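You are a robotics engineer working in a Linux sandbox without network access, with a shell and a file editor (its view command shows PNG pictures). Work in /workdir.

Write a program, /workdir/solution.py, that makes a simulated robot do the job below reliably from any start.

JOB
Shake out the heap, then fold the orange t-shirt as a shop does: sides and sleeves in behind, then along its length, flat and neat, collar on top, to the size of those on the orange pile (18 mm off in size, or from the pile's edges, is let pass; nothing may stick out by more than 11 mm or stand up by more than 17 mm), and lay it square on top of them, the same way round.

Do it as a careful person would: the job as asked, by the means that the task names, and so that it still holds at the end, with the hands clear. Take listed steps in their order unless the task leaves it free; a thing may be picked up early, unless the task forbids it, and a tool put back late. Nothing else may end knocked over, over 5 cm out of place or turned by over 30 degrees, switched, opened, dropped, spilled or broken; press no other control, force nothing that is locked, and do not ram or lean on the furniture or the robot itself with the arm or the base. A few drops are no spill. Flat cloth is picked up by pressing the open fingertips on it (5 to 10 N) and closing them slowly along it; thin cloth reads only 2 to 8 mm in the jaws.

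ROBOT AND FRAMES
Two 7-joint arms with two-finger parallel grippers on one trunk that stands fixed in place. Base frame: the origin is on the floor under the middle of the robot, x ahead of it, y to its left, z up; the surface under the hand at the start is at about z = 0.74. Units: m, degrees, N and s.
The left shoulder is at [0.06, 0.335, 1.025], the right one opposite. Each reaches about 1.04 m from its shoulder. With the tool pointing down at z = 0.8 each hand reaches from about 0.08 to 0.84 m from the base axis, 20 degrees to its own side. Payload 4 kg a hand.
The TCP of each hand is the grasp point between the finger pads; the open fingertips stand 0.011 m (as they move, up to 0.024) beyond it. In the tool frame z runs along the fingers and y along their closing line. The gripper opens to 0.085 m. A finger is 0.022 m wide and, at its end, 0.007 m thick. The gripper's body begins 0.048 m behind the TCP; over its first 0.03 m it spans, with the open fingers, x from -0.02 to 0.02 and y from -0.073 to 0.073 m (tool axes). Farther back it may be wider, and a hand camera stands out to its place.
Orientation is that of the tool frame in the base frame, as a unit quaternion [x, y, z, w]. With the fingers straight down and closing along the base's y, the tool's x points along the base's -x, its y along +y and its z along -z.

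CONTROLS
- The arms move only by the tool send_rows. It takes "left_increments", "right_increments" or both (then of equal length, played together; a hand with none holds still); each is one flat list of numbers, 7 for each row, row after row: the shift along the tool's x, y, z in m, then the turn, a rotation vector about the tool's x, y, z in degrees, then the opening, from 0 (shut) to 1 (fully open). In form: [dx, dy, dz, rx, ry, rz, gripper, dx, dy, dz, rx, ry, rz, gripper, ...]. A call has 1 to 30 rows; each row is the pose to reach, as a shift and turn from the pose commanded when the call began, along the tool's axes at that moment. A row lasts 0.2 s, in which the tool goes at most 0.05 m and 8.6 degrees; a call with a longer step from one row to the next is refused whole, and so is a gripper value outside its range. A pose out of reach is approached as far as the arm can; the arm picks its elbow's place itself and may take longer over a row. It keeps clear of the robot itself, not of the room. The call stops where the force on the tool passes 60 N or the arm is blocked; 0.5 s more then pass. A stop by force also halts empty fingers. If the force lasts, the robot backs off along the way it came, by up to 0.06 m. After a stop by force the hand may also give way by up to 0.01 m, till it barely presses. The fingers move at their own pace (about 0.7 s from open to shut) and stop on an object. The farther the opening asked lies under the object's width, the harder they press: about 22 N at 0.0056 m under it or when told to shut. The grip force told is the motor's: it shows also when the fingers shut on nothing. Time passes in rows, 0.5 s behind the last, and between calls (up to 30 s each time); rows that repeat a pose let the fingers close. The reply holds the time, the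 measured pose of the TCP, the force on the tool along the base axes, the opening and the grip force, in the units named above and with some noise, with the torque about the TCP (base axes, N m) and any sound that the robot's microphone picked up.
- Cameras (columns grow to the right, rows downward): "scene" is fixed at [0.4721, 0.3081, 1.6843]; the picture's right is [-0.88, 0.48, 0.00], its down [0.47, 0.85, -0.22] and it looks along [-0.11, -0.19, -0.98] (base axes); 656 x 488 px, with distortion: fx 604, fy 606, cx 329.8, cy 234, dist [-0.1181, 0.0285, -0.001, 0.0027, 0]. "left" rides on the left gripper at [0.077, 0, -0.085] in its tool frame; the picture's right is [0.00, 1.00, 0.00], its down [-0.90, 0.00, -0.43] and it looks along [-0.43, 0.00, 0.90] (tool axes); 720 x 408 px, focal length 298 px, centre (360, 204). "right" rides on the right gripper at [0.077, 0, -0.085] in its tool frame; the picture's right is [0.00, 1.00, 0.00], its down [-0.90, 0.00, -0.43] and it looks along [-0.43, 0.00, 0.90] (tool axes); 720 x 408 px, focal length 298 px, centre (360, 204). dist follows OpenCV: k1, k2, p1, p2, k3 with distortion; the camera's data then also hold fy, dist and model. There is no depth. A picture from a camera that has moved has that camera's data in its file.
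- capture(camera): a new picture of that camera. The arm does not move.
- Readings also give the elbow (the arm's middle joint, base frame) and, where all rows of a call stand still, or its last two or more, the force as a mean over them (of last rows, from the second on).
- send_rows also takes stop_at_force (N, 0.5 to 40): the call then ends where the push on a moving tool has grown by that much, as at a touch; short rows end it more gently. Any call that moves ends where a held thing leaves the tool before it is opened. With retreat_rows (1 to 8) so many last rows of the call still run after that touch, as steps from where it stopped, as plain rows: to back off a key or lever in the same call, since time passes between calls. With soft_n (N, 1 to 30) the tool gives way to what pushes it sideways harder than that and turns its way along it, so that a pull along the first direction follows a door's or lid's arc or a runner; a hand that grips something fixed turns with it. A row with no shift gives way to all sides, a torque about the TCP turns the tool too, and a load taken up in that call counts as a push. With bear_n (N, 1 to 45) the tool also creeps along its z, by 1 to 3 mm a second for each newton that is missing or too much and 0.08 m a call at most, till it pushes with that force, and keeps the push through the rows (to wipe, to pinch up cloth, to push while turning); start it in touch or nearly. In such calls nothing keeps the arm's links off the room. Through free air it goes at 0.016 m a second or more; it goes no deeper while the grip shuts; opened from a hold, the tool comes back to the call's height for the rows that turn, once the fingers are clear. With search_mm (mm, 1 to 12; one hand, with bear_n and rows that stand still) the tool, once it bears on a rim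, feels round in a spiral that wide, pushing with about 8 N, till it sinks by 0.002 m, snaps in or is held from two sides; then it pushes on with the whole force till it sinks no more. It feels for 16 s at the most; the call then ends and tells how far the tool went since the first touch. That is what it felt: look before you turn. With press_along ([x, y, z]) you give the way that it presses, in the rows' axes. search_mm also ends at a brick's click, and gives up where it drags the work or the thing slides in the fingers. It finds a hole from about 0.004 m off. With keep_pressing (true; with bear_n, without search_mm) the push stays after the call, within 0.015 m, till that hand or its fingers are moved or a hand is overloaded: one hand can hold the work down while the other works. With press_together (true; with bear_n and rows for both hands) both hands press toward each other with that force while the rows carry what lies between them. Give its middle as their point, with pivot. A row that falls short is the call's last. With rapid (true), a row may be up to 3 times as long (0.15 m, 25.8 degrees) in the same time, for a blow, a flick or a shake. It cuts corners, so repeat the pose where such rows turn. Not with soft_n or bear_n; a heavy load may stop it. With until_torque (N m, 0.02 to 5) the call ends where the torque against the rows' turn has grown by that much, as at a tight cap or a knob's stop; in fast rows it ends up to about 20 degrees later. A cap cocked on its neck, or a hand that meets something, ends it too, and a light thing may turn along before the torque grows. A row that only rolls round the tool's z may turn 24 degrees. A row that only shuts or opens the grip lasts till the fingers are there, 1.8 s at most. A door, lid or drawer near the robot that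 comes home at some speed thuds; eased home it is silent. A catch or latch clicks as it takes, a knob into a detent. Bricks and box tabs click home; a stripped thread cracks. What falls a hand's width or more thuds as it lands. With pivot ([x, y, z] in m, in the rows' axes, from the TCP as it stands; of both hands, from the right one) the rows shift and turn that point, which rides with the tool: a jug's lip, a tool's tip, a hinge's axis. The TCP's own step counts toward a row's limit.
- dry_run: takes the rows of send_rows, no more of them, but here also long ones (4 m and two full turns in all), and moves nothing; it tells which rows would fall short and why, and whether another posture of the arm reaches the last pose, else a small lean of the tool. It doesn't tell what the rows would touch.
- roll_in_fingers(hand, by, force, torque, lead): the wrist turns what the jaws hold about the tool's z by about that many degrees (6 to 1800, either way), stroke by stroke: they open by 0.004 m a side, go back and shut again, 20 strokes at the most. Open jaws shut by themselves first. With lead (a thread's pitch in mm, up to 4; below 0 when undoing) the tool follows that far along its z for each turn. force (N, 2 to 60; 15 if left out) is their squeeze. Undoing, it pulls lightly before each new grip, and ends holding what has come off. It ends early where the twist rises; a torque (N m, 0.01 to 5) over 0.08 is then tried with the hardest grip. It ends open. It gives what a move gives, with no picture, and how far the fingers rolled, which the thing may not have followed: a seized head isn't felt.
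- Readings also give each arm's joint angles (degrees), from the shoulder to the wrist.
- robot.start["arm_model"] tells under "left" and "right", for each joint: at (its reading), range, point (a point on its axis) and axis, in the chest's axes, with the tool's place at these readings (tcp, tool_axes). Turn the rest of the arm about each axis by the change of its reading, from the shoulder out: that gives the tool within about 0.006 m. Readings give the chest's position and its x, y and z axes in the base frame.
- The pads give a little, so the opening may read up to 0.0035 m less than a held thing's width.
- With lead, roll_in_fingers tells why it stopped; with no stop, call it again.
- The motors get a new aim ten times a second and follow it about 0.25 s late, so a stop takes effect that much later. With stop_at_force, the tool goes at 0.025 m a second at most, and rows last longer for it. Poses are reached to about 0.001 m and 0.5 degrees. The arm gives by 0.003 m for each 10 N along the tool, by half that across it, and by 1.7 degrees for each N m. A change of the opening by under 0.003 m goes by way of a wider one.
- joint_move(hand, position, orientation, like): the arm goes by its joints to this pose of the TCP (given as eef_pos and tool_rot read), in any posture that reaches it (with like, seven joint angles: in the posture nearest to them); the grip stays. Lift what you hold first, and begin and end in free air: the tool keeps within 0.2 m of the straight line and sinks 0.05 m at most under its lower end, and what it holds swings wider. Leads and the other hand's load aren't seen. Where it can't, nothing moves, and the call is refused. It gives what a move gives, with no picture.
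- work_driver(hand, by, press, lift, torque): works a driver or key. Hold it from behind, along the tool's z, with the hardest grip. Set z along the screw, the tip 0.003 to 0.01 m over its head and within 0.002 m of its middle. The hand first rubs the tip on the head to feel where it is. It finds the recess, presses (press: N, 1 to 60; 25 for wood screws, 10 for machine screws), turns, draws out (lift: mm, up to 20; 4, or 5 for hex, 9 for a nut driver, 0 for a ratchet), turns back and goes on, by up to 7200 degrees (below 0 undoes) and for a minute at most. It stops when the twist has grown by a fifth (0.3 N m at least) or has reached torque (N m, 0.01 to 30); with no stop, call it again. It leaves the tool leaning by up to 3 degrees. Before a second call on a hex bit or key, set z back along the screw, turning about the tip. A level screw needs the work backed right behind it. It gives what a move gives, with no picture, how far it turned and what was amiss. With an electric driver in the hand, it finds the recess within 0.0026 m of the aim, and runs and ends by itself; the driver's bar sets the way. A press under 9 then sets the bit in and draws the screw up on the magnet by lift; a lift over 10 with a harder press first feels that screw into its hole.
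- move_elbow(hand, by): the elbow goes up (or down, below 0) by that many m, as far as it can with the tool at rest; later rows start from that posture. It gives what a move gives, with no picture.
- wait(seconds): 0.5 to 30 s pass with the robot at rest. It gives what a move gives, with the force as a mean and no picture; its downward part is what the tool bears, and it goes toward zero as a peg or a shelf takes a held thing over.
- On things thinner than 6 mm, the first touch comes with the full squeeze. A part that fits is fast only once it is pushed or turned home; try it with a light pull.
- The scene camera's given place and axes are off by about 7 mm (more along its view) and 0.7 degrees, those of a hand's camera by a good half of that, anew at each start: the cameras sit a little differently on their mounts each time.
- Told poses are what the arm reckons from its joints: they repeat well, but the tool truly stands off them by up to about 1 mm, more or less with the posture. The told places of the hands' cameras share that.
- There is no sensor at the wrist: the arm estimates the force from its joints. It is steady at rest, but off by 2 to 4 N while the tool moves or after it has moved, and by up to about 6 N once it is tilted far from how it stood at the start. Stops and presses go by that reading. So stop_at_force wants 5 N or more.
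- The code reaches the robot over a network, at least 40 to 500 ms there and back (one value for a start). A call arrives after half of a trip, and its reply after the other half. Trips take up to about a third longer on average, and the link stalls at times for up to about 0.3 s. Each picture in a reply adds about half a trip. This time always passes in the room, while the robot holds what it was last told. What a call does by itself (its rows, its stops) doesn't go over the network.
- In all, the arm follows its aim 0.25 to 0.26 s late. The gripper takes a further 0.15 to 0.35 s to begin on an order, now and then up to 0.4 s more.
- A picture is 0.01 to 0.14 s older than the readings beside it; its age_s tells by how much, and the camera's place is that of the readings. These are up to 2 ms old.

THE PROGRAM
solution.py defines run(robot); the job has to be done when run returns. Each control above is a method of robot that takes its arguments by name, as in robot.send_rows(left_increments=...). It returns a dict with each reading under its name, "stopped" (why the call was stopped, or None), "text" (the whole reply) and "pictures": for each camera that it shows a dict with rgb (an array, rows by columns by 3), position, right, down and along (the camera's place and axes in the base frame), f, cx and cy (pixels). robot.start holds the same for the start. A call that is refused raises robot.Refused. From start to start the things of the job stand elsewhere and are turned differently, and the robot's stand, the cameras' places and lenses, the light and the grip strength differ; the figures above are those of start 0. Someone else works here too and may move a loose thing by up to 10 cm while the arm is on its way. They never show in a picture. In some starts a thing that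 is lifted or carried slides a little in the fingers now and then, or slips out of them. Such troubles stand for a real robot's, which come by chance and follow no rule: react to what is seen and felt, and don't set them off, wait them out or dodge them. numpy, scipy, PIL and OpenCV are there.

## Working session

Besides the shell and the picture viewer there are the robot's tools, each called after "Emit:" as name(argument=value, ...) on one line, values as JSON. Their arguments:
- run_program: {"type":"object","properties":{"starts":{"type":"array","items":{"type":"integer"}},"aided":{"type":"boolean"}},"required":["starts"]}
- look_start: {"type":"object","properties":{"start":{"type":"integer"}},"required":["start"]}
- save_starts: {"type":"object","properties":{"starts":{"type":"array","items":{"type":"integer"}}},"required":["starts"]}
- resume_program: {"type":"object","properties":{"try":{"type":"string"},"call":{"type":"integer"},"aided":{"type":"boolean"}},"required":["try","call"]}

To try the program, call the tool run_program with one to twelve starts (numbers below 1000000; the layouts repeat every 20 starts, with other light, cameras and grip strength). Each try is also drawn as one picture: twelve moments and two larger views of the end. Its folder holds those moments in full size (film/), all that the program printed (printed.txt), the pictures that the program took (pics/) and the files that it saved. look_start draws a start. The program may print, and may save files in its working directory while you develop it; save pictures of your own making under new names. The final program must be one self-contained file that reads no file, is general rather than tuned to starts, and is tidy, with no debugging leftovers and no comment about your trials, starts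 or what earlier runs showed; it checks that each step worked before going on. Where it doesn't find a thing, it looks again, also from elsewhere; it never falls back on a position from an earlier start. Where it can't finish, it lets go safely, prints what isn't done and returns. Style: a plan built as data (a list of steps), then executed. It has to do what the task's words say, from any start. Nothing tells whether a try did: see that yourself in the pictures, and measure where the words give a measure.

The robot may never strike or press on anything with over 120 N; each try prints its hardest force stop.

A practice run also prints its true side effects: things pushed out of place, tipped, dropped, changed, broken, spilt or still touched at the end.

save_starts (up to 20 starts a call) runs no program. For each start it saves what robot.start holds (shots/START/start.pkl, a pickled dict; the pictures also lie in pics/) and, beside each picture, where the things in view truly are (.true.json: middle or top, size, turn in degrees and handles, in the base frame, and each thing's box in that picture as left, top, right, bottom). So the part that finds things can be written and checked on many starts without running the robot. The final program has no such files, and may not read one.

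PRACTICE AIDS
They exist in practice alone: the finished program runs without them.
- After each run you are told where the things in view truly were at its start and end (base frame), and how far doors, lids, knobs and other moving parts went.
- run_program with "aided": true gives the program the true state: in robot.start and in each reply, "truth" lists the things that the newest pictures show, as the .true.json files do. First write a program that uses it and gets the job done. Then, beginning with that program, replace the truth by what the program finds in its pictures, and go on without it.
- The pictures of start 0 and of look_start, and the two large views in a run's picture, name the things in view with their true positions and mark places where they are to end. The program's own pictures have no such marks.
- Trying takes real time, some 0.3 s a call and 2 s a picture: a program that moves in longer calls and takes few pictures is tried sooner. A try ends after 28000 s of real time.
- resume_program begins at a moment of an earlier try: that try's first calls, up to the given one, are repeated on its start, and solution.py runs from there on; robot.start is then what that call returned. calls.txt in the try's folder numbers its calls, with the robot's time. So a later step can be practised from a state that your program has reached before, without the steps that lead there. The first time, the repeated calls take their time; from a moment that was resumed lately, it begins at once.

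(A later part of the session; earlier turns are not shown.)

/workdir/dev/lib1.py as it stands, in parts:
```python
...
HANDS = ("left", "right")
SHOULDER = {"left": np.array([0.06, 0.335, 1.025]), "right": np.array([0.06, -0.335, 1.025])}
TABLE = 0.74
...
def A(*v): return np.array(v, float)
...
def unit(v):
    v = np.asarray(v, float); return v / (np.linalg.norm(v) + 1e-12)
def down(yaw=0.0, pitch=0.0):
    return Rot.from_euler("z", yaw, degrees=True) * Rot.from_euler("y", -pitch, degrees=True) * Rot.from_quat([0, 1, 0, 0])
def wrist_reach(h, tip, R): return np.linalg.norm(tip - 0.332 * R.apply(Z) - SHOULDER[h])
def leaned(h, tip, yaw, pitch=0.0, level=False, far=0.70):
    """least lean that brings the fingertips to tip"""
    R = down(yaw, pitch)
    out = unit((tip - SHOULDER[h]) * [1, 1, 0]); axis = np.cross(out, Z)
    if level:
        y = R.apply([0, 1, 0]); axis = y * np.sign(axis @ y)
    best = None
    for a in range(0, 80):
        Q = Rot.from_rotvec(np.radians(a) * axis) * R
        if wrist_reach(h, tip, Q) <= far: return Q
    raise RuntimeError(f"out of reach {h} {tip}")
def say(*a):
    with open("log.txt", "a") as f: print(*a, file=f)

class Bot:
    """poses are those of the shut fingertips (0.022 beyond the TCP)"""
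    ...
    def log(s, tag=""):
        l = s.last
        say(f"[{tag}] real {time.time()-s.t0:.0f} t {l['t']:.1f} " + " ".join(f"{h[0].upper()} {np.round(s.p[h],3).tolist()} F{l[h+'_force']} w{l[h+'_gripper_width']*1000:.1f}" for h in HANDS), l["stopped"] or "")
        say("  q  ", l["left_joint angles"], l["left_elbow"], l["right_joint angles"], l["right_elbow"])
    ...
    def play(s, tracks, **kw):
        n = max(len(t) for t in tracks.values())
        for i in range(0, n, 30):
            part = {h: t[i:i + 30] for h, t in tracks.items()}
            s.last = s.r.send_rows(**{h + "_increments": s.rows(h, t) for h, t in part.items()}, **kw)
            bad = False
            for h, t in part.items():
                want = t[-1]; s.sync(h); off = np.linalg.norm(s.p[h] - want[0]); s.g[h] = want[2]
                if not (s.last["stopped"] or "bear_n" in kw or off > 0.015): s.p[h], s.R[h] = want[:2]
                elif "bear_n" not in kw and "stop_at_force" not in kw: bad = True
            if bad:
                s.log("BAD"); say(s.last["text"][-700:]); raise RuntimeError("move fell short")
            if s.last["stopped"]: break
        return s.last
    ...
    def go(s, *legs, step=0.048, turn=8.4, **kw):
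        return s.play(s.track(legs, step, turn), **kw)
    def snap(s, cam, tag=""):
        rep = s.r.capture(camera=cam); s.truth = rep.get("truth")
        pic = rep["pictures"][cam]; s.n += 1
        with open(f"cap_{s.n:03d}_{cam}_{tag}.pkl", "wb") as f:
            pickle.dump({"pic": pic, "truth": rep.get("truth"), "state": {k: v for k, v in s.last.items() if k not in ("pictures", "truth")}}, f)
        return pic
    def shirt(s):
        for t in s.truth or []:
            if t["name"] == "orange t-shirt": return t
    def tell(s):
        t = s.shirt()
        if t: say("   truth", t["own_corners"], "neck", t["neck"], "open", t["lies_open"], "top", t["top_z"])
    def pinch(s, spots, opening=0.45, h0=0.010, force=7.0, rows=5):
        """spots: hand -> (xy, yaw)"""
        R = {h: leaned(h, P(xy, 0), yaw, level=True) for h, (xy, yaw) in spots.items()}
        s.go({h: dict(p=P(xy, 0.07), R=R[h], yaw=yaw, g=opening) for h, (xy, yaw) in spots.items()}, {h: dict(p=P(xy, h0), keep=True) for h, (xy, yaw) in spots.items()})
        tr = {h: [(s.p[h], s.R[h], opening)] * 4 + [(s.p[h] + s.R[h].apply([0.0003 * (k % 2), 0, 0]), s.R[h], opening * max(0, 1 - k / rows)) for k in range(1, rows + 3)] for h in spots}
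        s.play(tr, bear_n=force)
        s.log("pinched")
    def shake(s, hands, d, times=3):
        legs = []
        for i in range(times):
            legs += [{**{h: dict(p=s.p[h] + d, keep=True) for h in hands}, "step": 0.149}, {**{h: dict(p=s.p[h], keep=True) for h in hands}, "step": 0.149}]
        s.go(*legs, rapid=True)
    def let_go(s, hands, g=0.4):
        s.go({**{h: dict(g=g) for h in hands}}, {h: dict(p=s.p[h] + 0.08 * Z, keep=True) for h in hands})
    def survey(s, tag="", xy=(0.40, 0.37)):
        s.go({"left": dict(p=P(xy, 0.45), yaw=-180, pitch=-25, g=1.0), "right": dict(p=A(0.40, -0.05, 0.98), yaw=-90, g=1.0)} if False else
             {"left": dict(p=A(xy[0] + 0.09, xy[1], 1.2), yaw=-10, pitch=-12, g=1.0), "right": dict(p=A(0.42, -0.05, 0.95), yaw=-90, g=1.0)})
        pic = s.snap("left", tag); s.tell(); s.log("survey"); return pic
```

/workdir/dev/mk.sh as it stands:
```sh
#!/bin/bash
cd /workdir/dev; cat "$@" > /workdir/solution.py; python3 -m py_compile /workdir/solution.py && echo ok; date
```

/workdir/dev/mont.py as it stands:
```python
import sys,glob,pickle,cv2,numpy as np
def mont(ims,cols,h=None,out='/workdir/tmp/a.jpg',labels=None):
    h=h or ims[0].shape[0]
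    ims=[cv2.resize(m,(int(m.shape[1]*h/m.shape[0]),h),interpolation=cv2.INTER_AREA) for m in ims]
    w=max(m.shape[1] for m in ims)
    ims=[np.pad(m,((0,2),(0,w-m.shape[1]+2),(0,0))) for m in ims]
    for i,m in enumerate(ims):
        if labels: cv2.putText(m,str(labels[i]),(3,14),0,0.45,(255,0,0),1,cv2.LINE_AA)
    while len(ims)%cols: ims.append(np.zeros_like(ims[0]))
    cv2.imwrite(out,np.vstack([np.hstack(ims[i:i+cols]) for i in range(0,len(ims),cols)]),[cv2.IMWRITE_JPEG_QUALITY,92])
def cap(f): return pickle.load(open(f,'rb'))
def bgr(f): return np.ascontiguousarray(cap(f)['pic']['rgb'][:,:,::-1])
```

```bash
cd /workdir/runs; tail -n 22 006_start0/log.txt | cut -c1-330| grep -v chest; for i in 1 2; do echo; tail -n 18 006_start$i/log.txt | cut -c1-330 | grep -E "^\[|  q|stop|short|leant|touch|row"; done
```

```text
[pinched] real 160 t 40.3 L [0.45, 0.62, 0.8] F[0.4, -1.3, -0.2] w7.2 R [0.453, 0.172, 0.745] F[-1.4, 1.3, 7.1] w6.5 
  q   [-29.7, 39.6, 10.9, 97.2, -10.5, 43.9, -44.4] [0.2909, 0.4681, 1.3478] [59.1, 60.6, 17.4, 60.7, -17.8, 60.9, 48.6] [0.2531, -0.0179, 1.2299]
[both up] real 177 t 43.8 L [0.5, 0.6, 1.13] F[-0.7, -2.4, 0.1] w7.2 R [0.5, 0.11, 1.13] F[-0.5, 0.2, 0.8] w3.6 
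  q   [-25.5, 28.9, 13.4, 50.9, -6.9, 100.5, -54.1] [0.242, 0.4229, 1.3931] [52.0, 35.8, 19.0, 39.6, -12.6, 93.1, 50.3] [0.217, -0.1381, 1.365]
[laid] real 205 t 50.1 L [0.3, 0.61, 0.755] F[2.8, -1.5, 6.3] w7.2 R [0.3, 0.12, 0.755] F[-0.1, 0.7, 0.5] w3.6 
  q   [-44.6, 35.5, 6.9, 122.2, -12.3, 22.0, -28.3] [0.2311, 0.5061, 1.367] [72.4, 46.4, 17.1, 93.2, -17.6, 43.3, 42.4] [0.1579, -0.0398, 1.3138]
[BAD] real 220 t 56.5 L [0.481, 0.378, 1.176] F[0.0, -1.5, 0.3] w85.1 R [0.42, -0.05, 0.95] F[-0.2, 1.4, -0.3] w85.1 
  q   [16.2, 26.9, 43.8, 48.9, -14.0, 117.8, -147.5] [0.249, 0.2831, 1.3981] [54.0, 24.6, 23.7, 91.4, -10.4, 66.5, 62.0] [0.1689, -0.19, 1.4061]
, 1.3981]
left hand out of reach, approached as far as the arm can: row 10 (row 10: joint 6 at its end (1 is at the shoulder); short by 0.018 m and 3.0 degrees)
right_eef_pos: [0.4188, -0.0505, 0.9692]
right_tool_rot: [0.706, 0.708, -0.002, 0.001]
right_force: [-0.2, 1.4, -0.3]
right_wrist_torque: [-0.11, 0.01, -0.22]
right_gripper_width: 0.0851
right_grip_force: 0.1
right_joint angles: [54.0, 24.6, 23.7, 91.4, -10.4, 66.5, 62.0]
right_elbow: [0.1689, -0.19, 1.4061]
left joints allow a turn about the tool's z of: [340.0, -30.0]
right joints allow a turn about the tool's z of: [280.0, -180.0]

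[pinched] real 52 t 14.8 L [0.462, 0.221, 0.744] F[-0.1, 4.0, 7.1] w8.8 R [0.42, -0.05, 0.95] F[0.2, -0.7, 0.5] w85.2 
  q   [17.8, 39.1, 3.9, 112.4, -4.6, 28.6, -100.8] [0.314, 0.254, 1.3508] [54.4, 24.4, 24.1, 91.2, -10.3, 66.5, 61.9] [0.167, -0.1898, 1.4072]
[BAD] real 64 t 16.6 L [0.458, 0.219, 0.886] F[1.4, 3.3, -0.7] w5.2 R [0.42, -0.05, 0.95] F[-1.4, -1.1, -0.7] w85.2 stopped in row 6 (left hand): the force on the tool passed its limit at 60 N (the readings are from after the stop); the commanded pose is now the measured one
  q   [19.5, 22.9, 6.0, 105.4, -3.5, 51.5, -101.8] [0.2171, 0.28, 1.412] [54.4, 24.4, 24.1, 91.2, -10.3, 66.5, 61.9] [0.167, -0.1898, 1.4072]
stops so far: 1, the hardest at 60 N
stopped in row 6 (left hand): the force on the tool passed its limit at 60 N (the readings are from after the stop); the commanded pose is now the measured one

[pinched] real 62 t 16.2 L [0.461, 0.221, 0.746] F[1.0, -1.0, 6.8] w7.2 R [0.42, -0.05, 0.95] F[0.3, 0.2, 0.6] w85.1 
  q   [12.1, 38.8, -4.4, 112.9, 6.5, 28.0, -111.4] [0.3179, 0.28, 1.3529] [51.3, 24.1, 19.8, 91.0, -8.6, 66.5, 60.3] [0.1733, -0.1982, 1.4079]
[BAD] real 81 t 19.8 L [0.453, 0.202, 1.252] F[-1.0, -0.7, -0.3] w5.9 R [0.42, -0.05, 0.95] F[0.3, 0.9, 0.1] w85.1 
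  q   [16.6, 17.6, -1.9, 42.3, 0.3, 117.6, -108.1] [0.183, 0.299, 1.4259] [51.3, 24.1, 19.8, 91.0, -8.6, 66.5, 60.3] [0.1733, -0.1982, 1.4079]
left hand out of reach, approached as far as the arm can: row 12 (row 12: joint 6 at its end (1 is at the shoulder); short by 0.013 m and 0.0 degrees)
```

```bash
cd /workdir/dev; cat ../runs/006_start1/calls.txt; ls ../runs/006_start1/film; python3 -c "
from mont import *
fs=sorted(glob.glob('/workdir/runs/006_start1/film/*'))
f0=sorted(glob.glob('/workdir/runs/006_start0/film/*'))
a=cv2.imread('/workdir/runs/006_start1/film.png')[600:]; b=cv2.imread('/workdir/runs/006_start0/film.png')[600:]
cv2.imwrite('/workdir/tmp/a.jpg',np.vstack([a,b]))"
```

```text
1 2.8 s send_rows
2 6.2 s send_rows
3 14.8 s send_rows
4 16.6 s send_rows
00_0s.png
01_0s.png
02_6s.png
03_6s.png
04_6s.png
05_6s.png
06_15s.png
07_15s.png
08_15s.png
09_15s.png
10_17s.png
11_17s.png
```

View /workdir/tmp/a.jpg

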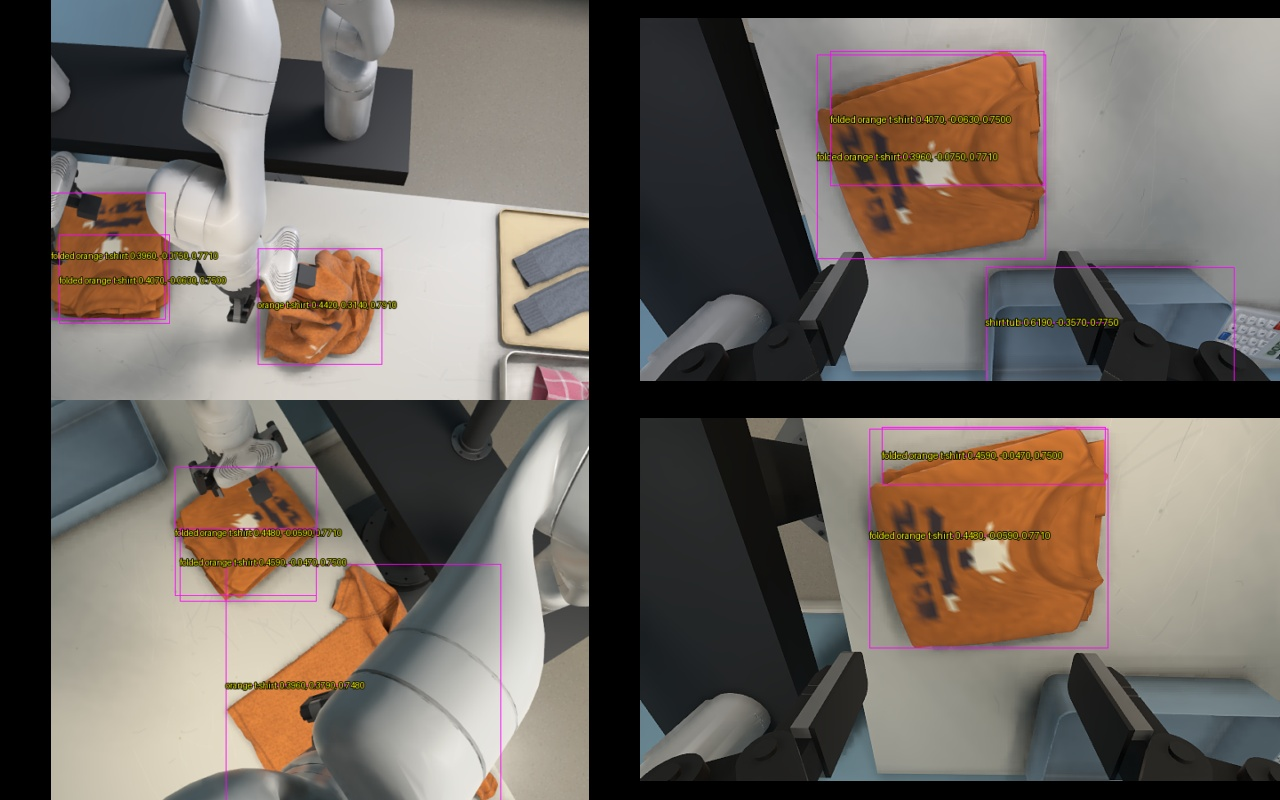

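```bash
cd /workdir/dev; python3 - <<'EOF'
s=open('lib1.py').read()
s=s.replace('''def leaned(h, tip''','''def posture(h, tip, R):
    """reach of the wrist, bend of the wrist and tilt of the upper arm with the elbow up"""
    z = R.apply(Z); w = tip - 0.332 * z - SHOULDER[h]; d = np.linalg.norm(w)
    if d > 0.734: return d, 180.0, 90.0
    u = w / d; up = unit(Z - u * u[2]); a = (0.421 ** 2 - 0.314 ** 2 + d * d) / (2 * d)
    e = a * u + np.sqrt(max(0, 0.421 ** 2 - a * a)) * up
    return d, np.degrees(np.arccos(np.clip(unit(w - e) @ z, -1, 1))), np.degrees(np.arcsin(e @ unit(w * [1, 1, 0]) / 0.421))
def leaned(h, tip''')
s=s.replace("if wrist_reach(h, tip, Q) <= far: return Q","d, bend, _ = posture(h, tip, Q)\n        if d <= far and bend <= 105: return Q")
i=s.index("    def survey")
s=s[:i]+'''    def survey(s, tag="", xy=(0.45, 0.37)):
        R = down(-180, -22)
        cam = A(xy[0] - 0.05, xy[1], 1.29)
        s.go({"left": dict(p=cam - R.apply([0.077, 0, -0.107]), yaw=-180, R=R, g=1.0), "right": dict(p=A(0.42, -0.07, 0.95), yaw=-90, g=1.0)})
        pic = s.snap("left", tag); s.tell(); s.log("survey"); return pic
'''
s=s.replace('''s.log("BAD"); say(s.last["text"][-700:])''','''s.log("BAD"); say(*[l for l in s.last["text"].split("\\n") if "row" in l or "leant" in l])''')
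open('lib1.py','w').write(s)
EOF
python3 -c "
exec(open('lib1.py').read())
R=down(-180,-22); print(R.apply(Z)); cam=A(0.40,0.37,1.29); print(posture('left',cam - R.apply([0.077, 0, -0.107]),R))
"; cat ../runs/006_start0/calls.txt
cat > e5.py <<'EOF'
def run(robot):
    b = Bot(robot)
    b.survey("a"); t = b.shirt()
    c = np.array(t["own_corners"])[:, :2]; hem = c[:2][np.argsort(c[:2, 1])]; d = unit(hem[1] - hem[0]); n = A(-d[1], d[0])
    yaw = -90
    b.pinch({"right": (hem[0] + 0.015 * d + 0.012 * n, yaw), "left": (hem[1] - 0.015 * d + 0.012 * n, yaw)}, opening=0.45, rows=1)
    w = 0.30
    def both(x, z): return {"left": dict(p=A(x, 0.36 + w / 2, z)), "right": dict(p=A(x, 0.36 - w / 2, z))}
    b.snap("left"); b.snap("right")
    b.go(both(0.55, 0.9), both(0.5, 1.19)); b.log("hem up"); b.snap("scene"); b.tell()
    b.shake(HANDS, A(0, 0, -0.07), 2)
    b.go(both(0.68, 1.16), both(0.33, 0.80), both(0.27, 0.755)); b.log("laid")
    b.let_go(HANDS)
    b.survey("b")
EOF
./mk.sh lib1.py e5.py
```

```text
[ 3.74606593e-01  4.58760766e-17 -9.27183855e-01]
(np.float64(0.4827223054324657), np.float64(76.12706977275069), np.float64(-17.061949778241))
1 2.9 s send_rows
2 6.2 s send_rows
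3 15.8 s send_rows
4 20.2 s send_rows
5 23.6 s send_rows
6 28.1 s send_rows
7 28.3 s capture
8 30.8 s send_rows
9 40.3 s send_rows
10 43.8 s send_rows
11 46.1 s send_rows
12 50.1 s send_rows
13 52.9 s send_rows
14 56.5 s send_rows
ok
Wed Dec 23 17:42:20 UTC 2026
```

Emit:
resume_program(try="runs/006_start0", call=13, aided=true)

```text
start 0: the program ran to its end; ended at 85 s after 13 calls; force stops 0; side effects: none; picture: runs/007_start0/film.png
truly, at the start (base frame, m): orange t-shirt middle [0.486, 0.308, 0.776], its own corners (two of the hem, then the upper outer ends) [[0.559, 0.304, 0.743], [0.474, 0.287, 0.76], [0.47, 0.409, 0.741], [0.54, 0.231, 0.741]], the middle of its top edge [0.393, 0.356, 0.742], 17% lying open; folded orange t-shirt middle [0.448, -0.059, 0.771], turned -80.0 degrees; folded orange t-shirt middle [0.459, -0.047, 0.75], turned -82.0 degrees
truly, at the end (base frame, m): orange t-shirt middle [0.486, 0.372, 0.746], its own corners (two of the hem, then the upper outer ends) [[0.257, 0.195, 0.756], [0.246, 0.519, 0.736], [0.614, 0.514, 0.756], [0.622, 0.219, 0.768]], the middle of its top edge [0.58, 0.389, 0.742], 77% lying open; folded orange t-shirt middle [0.448, -0.059, 0.771], turned -80.0 degrees; folded orange t-shirt middle [0.459, -0.047, 0.75], turned -82.0 degrees
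```

```bash
cd /workdir/dev; cat ../runs/007_start0/log.txt | cut -c1-200; python3 -c "
from mont import *
fs=sorted(glob.glob('/workdir/runs/007_start0/cap*'))
mont([bgr(fs[i]) for i in (0,4,1,2)],2,408)"
```

```text
   truth [[0.646, 0.238, 0.746], [0.598, 0.57, 0.749], [0.31, 0.605, 0.753], [0.31, 0.123, 0.761]] neck [0.345, 0.335, 0.762] open 0.75 top 0.776
[survey] real 2 t 56.1 L [0.369, 0.37, 1.162] F[0.8, -0.1, -0.5] w85.1 R [0.42, -0.07, 0.95] F[0.8, 0.3, -0.2] w85.1 
  q   [-23.7, -16.8, -6.7, 98.7, -8.3, 77.1, 17.4] [-0.0538, 0.286, 1.427] [52.5, 22.9, 23.8, 93.3, -9.8, 65.9, 63.8] [0.1661, -0.2021, 1.4111]
[pinched] real 33 t 67.7 L [0.588, 0.553, 0.745] F[-0.7, -0.6, 6.2] w3.6 R [0.632, 0.259, 0.749] F[-0.7, -1.4, 7.2] w3.2 
  q   [-20.1, 52.5, 5.7, 78.2, -6.2, 49.5, -62.2] [0.372, 0.4499, 1.2802] [36.5, 74.8, 5.8, 36.1, -41.4, 54.7, 74.7] [0.3902, -0.0929, 1.1349]
[hem up] real 52 t 72.2 L [0.5, 0.51, 1.19] F[-0.2, -0.3, 0.2] w3.6 R [0.5, 0.21, 1.19] F[0.0, -0.3, -0.7] w3.2 
  q   [-16.6, 21.0, 10.4, 50.9, -4.2, 103.7, -65.2] [0.2041, 0.3791, 1.4169] [61.3, 33.6, 27.2, 41.3, -19.4, 77.3, 46.7] [0.178, -0.127, 1.3741]
   truth [[0.502, 0.199, 1.176], [0.503, 0.521, 1.196], [0.531, 0.551, 0.82], [0.541, 0.186, 0.811]] neck [0.472, 0.388, 0.742] open 0.13 top 1.209
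[laid] real 78 t 78.9 L [0.27, 0.51, 0.755] F[1.7, -0.3, 2.2] w3.6 R [0.27, 0.21, 0.755] F[-0.7, 1.4, 1.7] w3.2 
  q   [-37.3, 29.6, 4.3, 137.9, -9.6, 13.0, -39.6] [0.2221, 0.46, 1.3911] [80.0, 54.4, 22.0, 76.0, -22.1, 54.3, 36.5] [0.126, 0.007, 1.2681]
   truth [[0.257, 0.195, 0.756], [0.246, 0.519, 0.736], [0.614, 0.514, 0.756], [0.622, 0.219, 0.768]] neck [0.58, 0.389, 0.742] open 0.77 top 0.783
[survey] real 94 t 84.8 L [0.369, 0.37, 1.162] F[-0.8, 0.2, -0.4] w85.1 R [0.42, -0.07, 0.95] F[0.3, 0.8, 0.7] w85.1 
  q   [-14.9, -16.4, -1.7, 99.4, -5.5, 75.8, 13.3] [-0.0559, 0.3051, 1.4281] [57.1, 24.2, 30.4, 94.0, -13.0, 65.8, 66.3] [0.1609, -0.1861, 1.4072]
```

View /workdir/tmp/a.jpg

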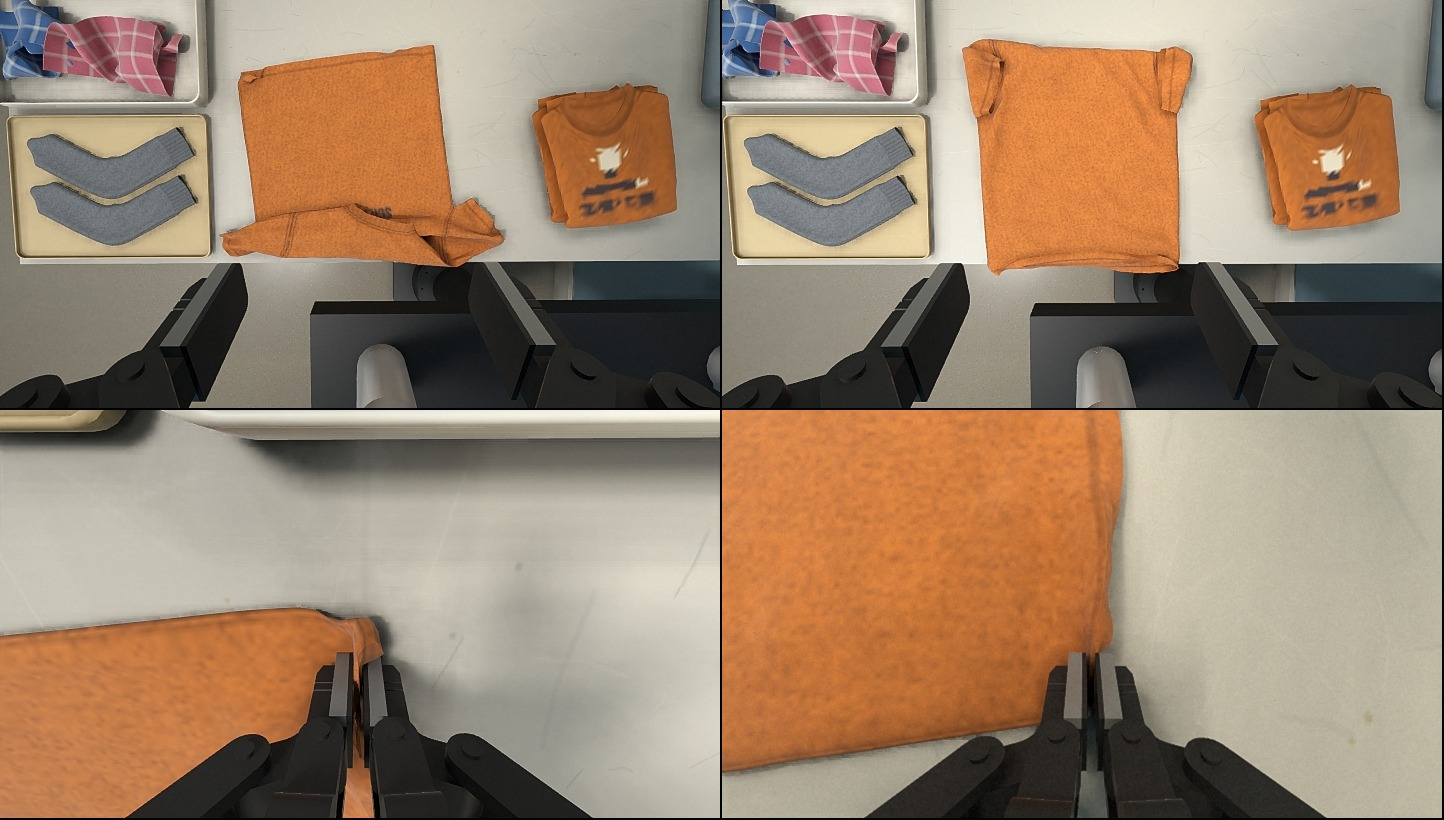

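```bash
cd /workdir/dev
cat > e6.py <<'EOF'
def lay(b, w, yc, hang, x_end, way=-1, drag=0.06):
    def both(x, h): return {"left": dict(p=A(x, yc + w / 2, TABLE + h)), "right": dict(p=A(x, yc - w / 2, TABLE + h))}
    b.go({h: dict(p=b.p[h] + 0.12 * Z) for h in HANDS}, both(0.55, hang + 0.04)); b.log("up"); b.snap("scene"); b.tell()
    b.shake(HANDS, A(0, 0, 0.07), 2)
    x0 = x_end - way * (hang + drag)
    b.go(both(x0, hang + 0.03), {"n": 2}, both(x0 + way * 0.04, hang - 0.01), both(x_end - way * 0.09, 0.06), both(x_end, 0.012)); b.log("laid")
    b.let_go(HANDS)

def run(robot):
    b = Bot(robot)
    t = b.shirt(); b.tell(); c = A(*t["centre"]); xe = 0.22 + round((c[0] - 0.44) / 0.05) * 0.05; dy = -0.05 if xe > 0.3 else 0
    b.go({"right": dict(p=A(0.42, -0.07, 0.95), yaw=-90)})
    b.pinch({"left": (t["own_corners"][2][:2], -90)}, rows=1)
    b.go({"left": dict(p=b.p["left"] + 0.1 * Z)}, {"left": dict(p=A(0.48, 0.22, 1.27))}); b.log("up")
    b.shake(["left"], A(0, 0, -0.1), 2)
    b.go({"left": dict(p=A(0.45, 0.2, 1.2))}, {"left": dict(p=A(0.45, 0.62 + dy, 0.80))}); b.log("laid")
    b.snap("right"); b.tell(); t = b.shirt()
    b.pinch({"right": (t["own_corners"][3][:2], -90)}, rows=1)
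    lay(b, 0.49, 0.36 + dy, 0.35, xe + 0.07)
    b.survey("a"); t = b.shirt()
    c = np.array(t["own_corners"])[:, :2]; hem = c[:2][np.argsort(c[:2, 1])]; d = unit(hem[1] - hem[0]); n = A(-d[1], d[0])
    b.pinch({"right": (hem[0] + 0.015 * d + 0.012 * n, -110), "left": (hem[1] - 0.015 * d + 0.012 * n, -90)}, rows=1)
    lay(b, 0.305, 0.35 + dy, 0.49, xe + 0.02, drag=0.04)
    b.survey("b"); t = b.shirt()
    c = np.array(t["own_corners"])[:, :2]; hem = c[:2][np.argsort(c[:2, 1])]; d = unit(hem[1] - hem[0]); n = A(-d[1], d[0])
    k = A(*t["neck"][:2]) + 0.03 * n
    b.pinch({"right": (k - 0.125 * d, -125), "left": (k + 0.125 * d, -90)}, rows=1)
    lay(b, 0.25, 0.35 + dy, 0.47, xe + 0.05, drag=0.04)
    b.survey("c")
EOF
./mk.sh lib1.py e6.py
```

```text
ok
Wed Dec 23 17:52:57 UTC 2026
```

Emit:
run_program(starts=[0,1,5,8,13,15,18,19], aided=true)

```text
start 0: the program crashed; ended at 31 s after 12 calls; force stops 0; side effects: club tee is still touched; picture: runs/008_start0/film.png
truly, at the start (base frame, m): orange t-shirt middle [0.486, 0.308, 0.776], its own corners (two of the hem, then the upper outer ends) [[0.559, 0.304, 0.743], [0.474, 0.287, 0.76], [0.47, 0.409, 0.741], [0.54, 0.231, 0.741]], the middle of its top edge [0.393, 0.356, 0.742], 17% lying open; folded orange t-shirt middle [0.448, -0.059, 0.771], turned -80.0 degrees; folded orange t-shirt middle [0.459, -0.047, 0.75], turned -82.0 degrees
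truly, at the end (base frame, m): orange t-shirt middle [0.543, 0.35, 1.093], its own corners (two of the hem, then the upper outer ends) [[0.572, 0.218, 0.857], [0.562, 0.51, 0.887], [0.561, 0.601, 1.174], [0.558, 0.118, 1.192]], the middle of its top edge [0.48, 0.326, 1.184], 18% lying open
Traceback (most recent call last):
  File "solution.py", line 154, in run
    lay(b, 0.49, 0.36 + dy, 0.35, xe + 0.07)
    ~~~^^^^^^^^^^^^^^^^^^^^^^^^^^^^^^^^^^^^^
  File "solution.py", line 139, in lay
    b.shake(HANDS, A(0, 0, 0.07), 2)
    ~~~~~~~^^^^^^^^^^^^^^^^^^^^^^^^^
  File "solution.py", line 128, in shake
    s.go(*legs, rapid=True)
    ~~~~^^^^^^^^^^^^^^^^^^^
  File "solution.py", line 104, in go
    return s.play(s.track(legs, step, turn), **kw)
           ~~~~~~^^^^^^^^^^^^^^^^^^^^^^^^^^^^^^^^^
  File "solution.py", line 70, in play
    s.log("BAD"); say(*[l for l in s.last["text"].split("\n") if "row" in l or "leant" in l]); raise RuntimeError("move fell short")
                                                                                               ^^^^^^^^^^^^^^^^^^^^^^^^^^^^^^^^^^^^^
RuntimeError: move fell short

start 1: the program crashed; ended at 32 s after 12 calls; force stops 0; side effects: club tee is still touched; picture: runs/008_start1/film.png
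truly, at the start (base frame, m): orange t-shirt middle [0.444, 0.322, 0.776], its own corners (two of the hem, then the upper outer ends) [[0.371, 0.326, 0.743], [0.456, 0.343, 0.76], [0.46, 0.221, 0.741], [0.39, 0.399, 0.741]], the middle of its top edge [0.537, 0.274, 0.742], 17% lying open; folded orange t-shirt middle [0.396, -0.075, 0.771], turned -79.0 degrees; folded orange t-shirt middle [0.407, -0.063, 0.75], turned -81.0 degrees
truly, at the end (base frame, m): orange t-shirt middle [0.554, 0.397, 1.088], its own corners (two of the hem, then the upper outer ends) [[0.562, 0.237, 0.871], [0.562, 0.564, 0.871], [0.55, 0.606, 1.165], [0.548, 0.114, 1.201]], the middle of its top edge [0.509, 0.384, 1.095], 17% lying open
Traceback (most recent call last):
  File "solution.py", line 154, in run
    lay(b, 0.49, 0.36 + dy, 0.35, xe + 0.07)
    ~~~^^^^^^^^^^^^^^^^^^^^^^^^^^^^^^^^^^^^^
  File "solution.py", line 139, in lay
    b.shake(HANDS, A(0, 0, 0.07), 2)
    ~~~~~~~^^^^^^^^^^^^^^^^^^^^^^^^^
  File "solution.py", line 128, in shake
    s.go(*legs, rapid=True)
    ~~~~^^^^^^^^^^^^^^^^^^^
  File "solution.py", line 104, in go
    return s.play(s.track(legs, step, turn), **kw)
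           ~~~~~~^^^^^^^^^^^^^^^^^^^^^^^^^^^^^^^^^
  File "solution.py", line 70, in play
    s.log("BAD"); say(*[l for l in s.last["text"].split("\n") if "row" in l or "leant" in l]); raise RuntimeError("move fell short")
                                                                                               ^^^^^^^^^^^^^^^^^^^^^^^^^^^^^^^^^^^^^
RuntimeError: move fell short

start 5: the program crashed; ended at 19 s after 6 calls; force stops 0; side effects: club tee is still touched; picture: runs/008_start5/film.png
truly, at the start (base frame, m): orange t-shirt middle [0.444, 0.322, 0.776], its own corners (two of the hem, then the upper outer ends) [[0.371, 0.326, 0.743], [0.456, 0.344, 0.76], [0.459, 0.221, 0.741], [0.39, 0.399, 0.741]], the middle of its top edge [0.537, 0.274, 0.742], 17% lying open; folded orange t-shirt middle [0.434, -0.054, 0.771], turned -90.0 degrees; folded orange t-shirt middle [0.443, -0.051, 0.75], turned -92.0 degrees
truly, at the end (base frame, m): orange t-shirt middle [0.452, 0.404, 0.767], its own corners (two of the hem, then the upper outer ends) [[0.535, 0.321, 0.742], [0.406, 0.345, 0.758], [0.447, 0.604, 0.814], [0.431, 0.273, 0.741]], the middle of its top edge [0.434, 0.472, 0.742], 29% lying open; folded orange t-shirt middle [0.434, -0.054, 0.771], turned -90.0 degrees; pink wiping cloth middle [0.575, 0.759, 0.766], its own corners [[0.61, 0.67, 0.754], [0.599, 0.741, 0.745], [0.541, 0.881, 0.786], [0.613, 0.7, 0.777]], 24% lying open; folded orange t-shirt middle [0.443, -0.051, 0.75], turned -92.0 degrees; grey school sock middle [0.396, 0.814, 0.748], its own corners (two of the hem, then the upper outer ends) [[0.43, 0.956, 0.749], [0.33, 0.82, 0.749], [0.406, 0.662, 0.75], [0.455, 0.69, 0.751]], the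 middle of its top edge [0.4, 0.842, 0.745], 100% lying open; sock tray middle [0.35, 0.813, 0.746], turned -90.0 degrees; grey school sock middle [0.312, 0.814, 0.748], its own corners (two of the hem, then the upper outer ends) [[0.347, 0.956, 0.749], [0.246, 0.82, 0.749], [0.322, 0.662, 0.75], [0.371, 0.69, 0.751]], the middle of its top edge [0.316, 0.842, 0.745], 100% lying open; washing tray middle [0.595, 0.813, 0.757], turned -90.0 degrees; blue wiping cloth middle [0.595, 0.9, 0.762], its own corners [[0.638, 0.883, 0.745], [0.582, 0.81, 0.746], [0.58, 0.938, 0.775], [0.653, 0.987, 0.757]], 24% lying open; shirt tub middle [0.623, -0.359, 0.775], turned 2.0 degrees
Traceback (most recent call last):
  File "solution.py", line 151, in run
    b.go({"left": dict(p=A(0.45, 0.2, 1.2))}, {"left": dict(p=A(0.45, 0.62 + dy, 0.80))}); b.log("laid")
    ~~~~^^^^^^^^^^^^^^^^^^^^^^^^^^^^^^^^^^^^^^^^^^^^^^^^^^^^^^^^^^^^^^^^^^^^^^^^^^^^^^^^^
  File "solution.py", line 104, in go
    return s.play(s.track(legs, step, turn), **kw)
           ~~~~~~^^^^^^^^^^^^^^^^^^^^^^^^^^^^^^^^^
  File "solution.py", line 70, in play
    s.log("BAD"); say(*[l for l in s.last["text"].split("\n") if "row" in l or "leant" in l]); raise RuntimeError("move fell short")
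                                                                                               ^^^^^^^^^^^^^^^^^^^^^^^^^^^^^^^^^^^^^
RuntimeError: move fell short

start 8: the program crashed; ended at 33 s after 12 calls; force stops 0; side effects: club tee is still touched; picture: runs/008_start8/film.png
truly, at the start (base frame, m): orange t-shirt middle [0.444, 0.322, 0.776], its own corners (two of the hem, then the upper outer ends) [[0.371, 0.326, 0.743], [0.456, 0.344, 0.76], [0.459, 0.221, 0.741], [0.39, 0.399, 0.741]], the middle of its top edge [0.537, 0.274, 0.742], 17% lying open; folded orange t-shirt middle [0.435, -0.053, 0.771], turned -96.0 degrees; folded orange t-shirt middle [0.444, -0.056, 0.75], turned -99.0 degrees; pink wiping cloth middle [0.575, 0.759, 0.766], its own corners [[0.61, 0.67, 0.754], [0.599, 0.741, 0.745], [0.541, 0.881, 0.786], [0.613, 0.7, 0.777]], 24% lying open; grey school sock middle [0.396, 0.814, 0.748], its own corners (two of the hem, then the upper outer ends) [[0.43, 0.956, 0.749], [0.33, 0.82, 0.749], [0.406, 0.662, 0.75], [0.455, 0.69, 0.751]], the middle of its top edge [0.4, 0.842, 0.745], 100% lying open; sock tray middle [0.35, 0.813, 0.746], turned -90.0 degrees; grey school sock middle [0.312, 0.814, 0.748], its own corners (two of the hem, then the upper outer ends) [[0.347, 0.956, 0.749], [0.246, 0.82, 0.749], [0.322, 0.662, 0.75], [0.371, 0.69, 0.751]], the middle of its top edge [0.316, 0.842, 0.745], 100% lying open; washing tray middle [0.595, 0.813, 0.757], turned -90.0 degrees
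truly, at the end (base frame, m): orange t-shirt middle [0.554, 0.395, 1.085], its own corners (two of the hem, then the upper outer ends) [[0.569, 0.242, 0.863], [0.558, 0.563, 0.87], [0.55, 0.61, 1.171], [0.553, 0.117, 1.182]], the middle of its top edge [0.507, 0.386, 1.094], 18% lying open
Traceback (most recent call last):
  File "solution.py", line 154, in run
    lay(b, 0.49, 0.36 + dy, 0.35, xe + 0.07)
    ~~~^^^^^^^^^^^^^^^^^^^^^^^^^^^^^^^^^^^^^
  File "solution.py", line 139, in lay
    b.shake(HANDS, A(0, 0, 0.07), 2)
    ~~~~~~~^^^^^^^^^^^^^^^^^^^^^^^^^
  File "solution.py", line 128, in shake
    s.go(*legs, rapid=True)
    ~~~~^^^^^^^^^^^^^^^^^^^
  File "solution.py", line 104, in go
    return s.play(s.track(legs, step, turn), **kw)
           ~~~~~~^^^^^^^^^^^^^^^^^^^^^^^^^^^^^^^^^
  File "solution.py", line 70, in play
    s.log("BAD"); say(*[l for l in s.last["text"].split("\n") if "row" in l or "leant" in l]); raise RuntimeError("move fell short")
                                                                                               ^^^^^^^^^^^^^^^^^^^^^^^^^^^^^^^^^^^^^
RuntimeError: move fell short

start 13: the program crashed; ended at 32 s after 10 calls; force stops 0; side effects: club tee is still touched; picture: runs/008_start13/film.png
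truly, at the start (base frame, m): orange t-shirt middle [0.494, 0.322, 0.776], its own corners (two of the hem, then the upper outer ends) [[0.421, 0.326, 0.743], [0.506, 0.344, 0.76], [0.509, 0.221, 0.741], [0.44, 0.399, 0.741]], the middle of its top edge [0.587, 0.275, 0.742], 17% lying open; folded orange t-shirt middle [0.463, -0.072, 0.771], turned -73.0 degrees; folded orange t-shirt middle [0.473, -0.059, 0.75], turned -76.0 degrees
truly, at the end (base frame, m): orange t-shirt middle [0.554, 0.342, 1.069], its own corners (two of the hem, then the upper outer ends) [[0.575, 0.155, 0.911], [0.574, 0.443, 0.883], [0.554, 0.597, 1.12], [0.544, 0.128, 1.127]], the middle of its top edge [0.554, 0.373, 1.024], 17% lying open; pink wiping cloth middle [0.625, 0.759, 0.766], its own corners [[0.66, 0.67, 0.754], [0.649, 0.741, 0.745], [0.591, 0.881, 0.786], [0.663, 0.7, 0.777]], 24% lying open; folded orange t-shirt middle [0.463, -0.072, 0.771], turned -73.0 degrees; folded orange t-shirt middle [0.473, -0.059, 0.75], turned -76.0 degrees
Traceback (most recent call last):
  File "solution.py", line 154, in run
    lay(b, 0.49, 0.36 + dy, 0.35, xe + 0.07)
    ~~~^^^^^^^^^^^^^^^^^^^^^^^^^^^^^^^^^^^^^
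  File "solution.py", line 138, in lay
    b.go({h: dict(p=b.p[h] + 0.12 * Z) for h in HANDS}, both(0.55, hang + 0.04)); b.log("up"); b.snap("scene"); b.tell()
    ~~~~^^^^^^^^^^^^^^^^^^^^^^^^^^^^^^^^^^^^^^^^^^^^^^^^^^^^^^^^^^^^^^^^^^^^^^^^
  File "solution.py", line 104, in go
    return s.play(s.track(legs, step, turn), **kw)
           ~~~~~~^^^^^^^^^^^^^^^^^^^^^^^^^^^^^^^^^
  File "solution.py", line 70, in play
    s.log("BAD"); say(*[l for l in s.last["text"].split("\n") if "row" in l or "leant" in l]); raise RuntimeError("move fell short")
                                                                                               ^^^^^^^^^^^^^^^^^^^^^^^^^^^^^^^^^^^^^
RuntimeError: move fell short

start 15: the program crashed; ended at 29 s after 12 calls; force stops 0; side effects: club tee is still touched; picture: runs/008_start15/film.png
truly, at the start (base frame, m): orange t-shirt middle [0.436, 0.308, 0.776], its own corners (two of the hem, then the upper outer ends) [[0.509, 0.304, 0.743], [0.424, 0.287, 0.76], [0.42, 0.409, 0.741], [0.49, 0.231, 0.741]], the middle of its top edge [0.343, 0.356, 0.742], 17% lying open; folded orange t-shirt middle [0.394, -0.072, 0.771], turned -79.0 degrees; folded orange t-shirt middle [0.405, -0.059, 0.75], turned -82.0 degrees; pink wiping cloth middle [0.575, 0.759, 0.766], its own corners [[0.61, 0.67, 0.754], [0.599, 0.741, 0.745], [0.541, 0.881, 0.786], [0.613, 0.7, 0.777]], 24% lying open
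truly, at the end (base frame, m): orange t-shirt middle [0.547, 0.379, 1.069], its own corners (two of the hem, then the upper outer ends) [[0.55, 0.236, 0.834], [0.544, 0.559, 0.862], [0.557, 0.604, 1.173], [0.55, 0.113, 1.191]], the middle of its top edge [0.595, 0.341, 1.125], 21% lying open
Traceback (most recent call last):
  File "solution.py", line 154, in run
    lay(b, 0.49, 0.36 + dy, 0.35, xe + 0.07)
    ~~~^^^^^^^^^^^^^^^^^^^^^^^^^^^^^^^^^^^^^
  File "solution.py", line 139, in lay
    b.shake(HANDS, A(0, 0, 0.07), 2)
    ~~~~~~~^^^^^^^^^^^^^^^^^^^^^^^^^
  File "solution.py", line 128, in shake
    s.go(*legs, rapid=True)
    ~~~~^^^^^^^^^^^^^^^^^^^
  File "solution.py", line 104, in go
    return s.play(s.track(legs, step, turn), **kw)
           ~~~~~~^^^^^^^^^^^^^^^^^^^^^^^^^^^^^^^^^
  File "solution.py", line 70, in play
    s.log("BAD"); say(*[l for l in s.last["text"].split("\n") if "row" in l or "leant" in l]); raise RuntimeError("move fell short")
                                                                                               ^^^^^^^^^^^^^^^^^^^^^^^^^^^^^^^^^^^^^
RuntimeError: move fell short

start 18: the program crashed; ended at 29 s after 12 calls; force stops 0; side effects: club tee is still touched; picture: runs/008_start18/film.png
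truly, at the start (base frame, m): orange t-shirt middle [0.444, 0.322, 0.776], its own corners (two of the hem, then the upper outer ends) [[0.371, 0.326, 0.743], [0.456, 0.344, 0.76], [0.459, 0.221, 0.741], [0.39, 0.399, 0.741]], the middle of its top edge [0.537, 0.274, 0.742], 17% lying open; folded orange t-shirt middle [0.402, -0.089, 0.771], turned -81.0 degrees; folded orange t-shirt middle [0.413, -0.077, 0.75], turned -84.0 degrees
truly, at the end (base frame, m): orange t-shirt middle [0.554, 0.364, 1.097], its own corners (two of the hem, then the upper outer ends) [[0.552, 0.216, 0.882], [0.554, 0.516, 0.886], [0.552, 0.603, 1.171], [0.549, 0.124, 1.175]], the middle of its top edge [0.525, 0.36, 1.095], 16% lying open
Traceback (most recent call last):
  File "solution.py", line 154, in run
    lay(b, 0.49, 0.36 + dy, 0.35, xe + 0.07)
    ~~~^^^^^^^^^^^^^^^^^^^^^^^^^^^^^^^^^^^^^
  File "solution.py", line 139, in lay
    b.shake(HANDS, A(0, 0, 0.07), 2)
    ~~~~~~~^^^^^^^^^^^^^^^^^^^^^^^^^
  File "solution.py", line 128, in shake
    s.go(*legs, rapid=True)
    ~~~~^^^^^^^^^^^^^^^^^^^
  File "solution.py", line 104, in go
    return s.play(s.track(legs, step, turn), **kw)
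           ~~~~~~^^^^^^^^^^^^^^^^^^^^^^^^^^^^^^^^^
  File "solution.py", line 70, in play
    s.log("BAD"); say(*[l for l in s.last["text"].split("\n") if "row" in l or "leant" in l]); raise RuntimeError("move fell short")
                                                                                               ^^^^^^^^^^^^^^^^^^^^^^^^^^^^^^^^^^^^^
RuntimeError: move fell short

start 19: the program crashed; ended at 37 s after 12 calls; force stops 0; side effects: club tee is still touched; picture: runs/008_start19/film.png
truly, at the start (base frame, m): orange t-shirt middle [0.436, 0.308, 0.776], its own corners (two of the hem, then the upper outer ends) [[0.509, 0.304, 0.743], [0.424, 0.287, 0.76], [0.42, 0.409, 0.741], [0.49, 0.231, 0.741]], the middle of its top edge [0.343, 0.356, 0.742], 17% lying open; folded orange t-shirt middle [0.436, -0.069, 0.771], turned -80.0 degrees; folded orange t-shirt middle [0.447, -0.057, 0.75], turned -83.0 degrees
truly, at the end (base frame, m): orange t-shirt middle [0.548, 0.363, 1.088], its own corners (two of the hem, then the upper outer ends) [[0.555, 0.202, 0.863], [0.542, 0.531, 0.866], [0.551, 0.601, 1.169], [0.547, 0.122, 1.198]], the middle of its top edge [0.578, 0.328, 1.174], 19% lying open
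Traceback (most recent call last):
  File "solution.py", line 154, in run
    lay(b, 0.49, 0.36 + dy, 0.35, xe + 0.07)
    ~~~^^^^^^^^^^^^^^^^^^^^^^^^^^^^^^^^^^^^^
  File "solution.py", line 139, in lay
    b.shake(HANDS, A(0, 0, 0.07), 2)
    ~~~~~~~^^^^^^^^^^^^^^^^^^^^^^^^^
  File "solution.py", line 128, in shake
    s.go(*legs, rapid=True)
    ~~~~^^^^^^^^^^^^^^^^^^^
  File "solution.py", line 104, in go
    return s.play(s.track(legs, step, turn), **kw)
           ~~~~~~^^^^^^^^^^^^^^^^^^^^^^^^^^^^^^^^^
  File "solution.py", line 70, in play
    s.log("BAD"); say(*[l for l in s.last["text"].split("\n") if "row" in l or "leant" in l]); raise RuntimeError("move fell short")
                                                                                               ^^^^^^^^^^^^^^^^^^^^^^^^^^^^^^^^^^^^^
RuntimeError: move fell short
```

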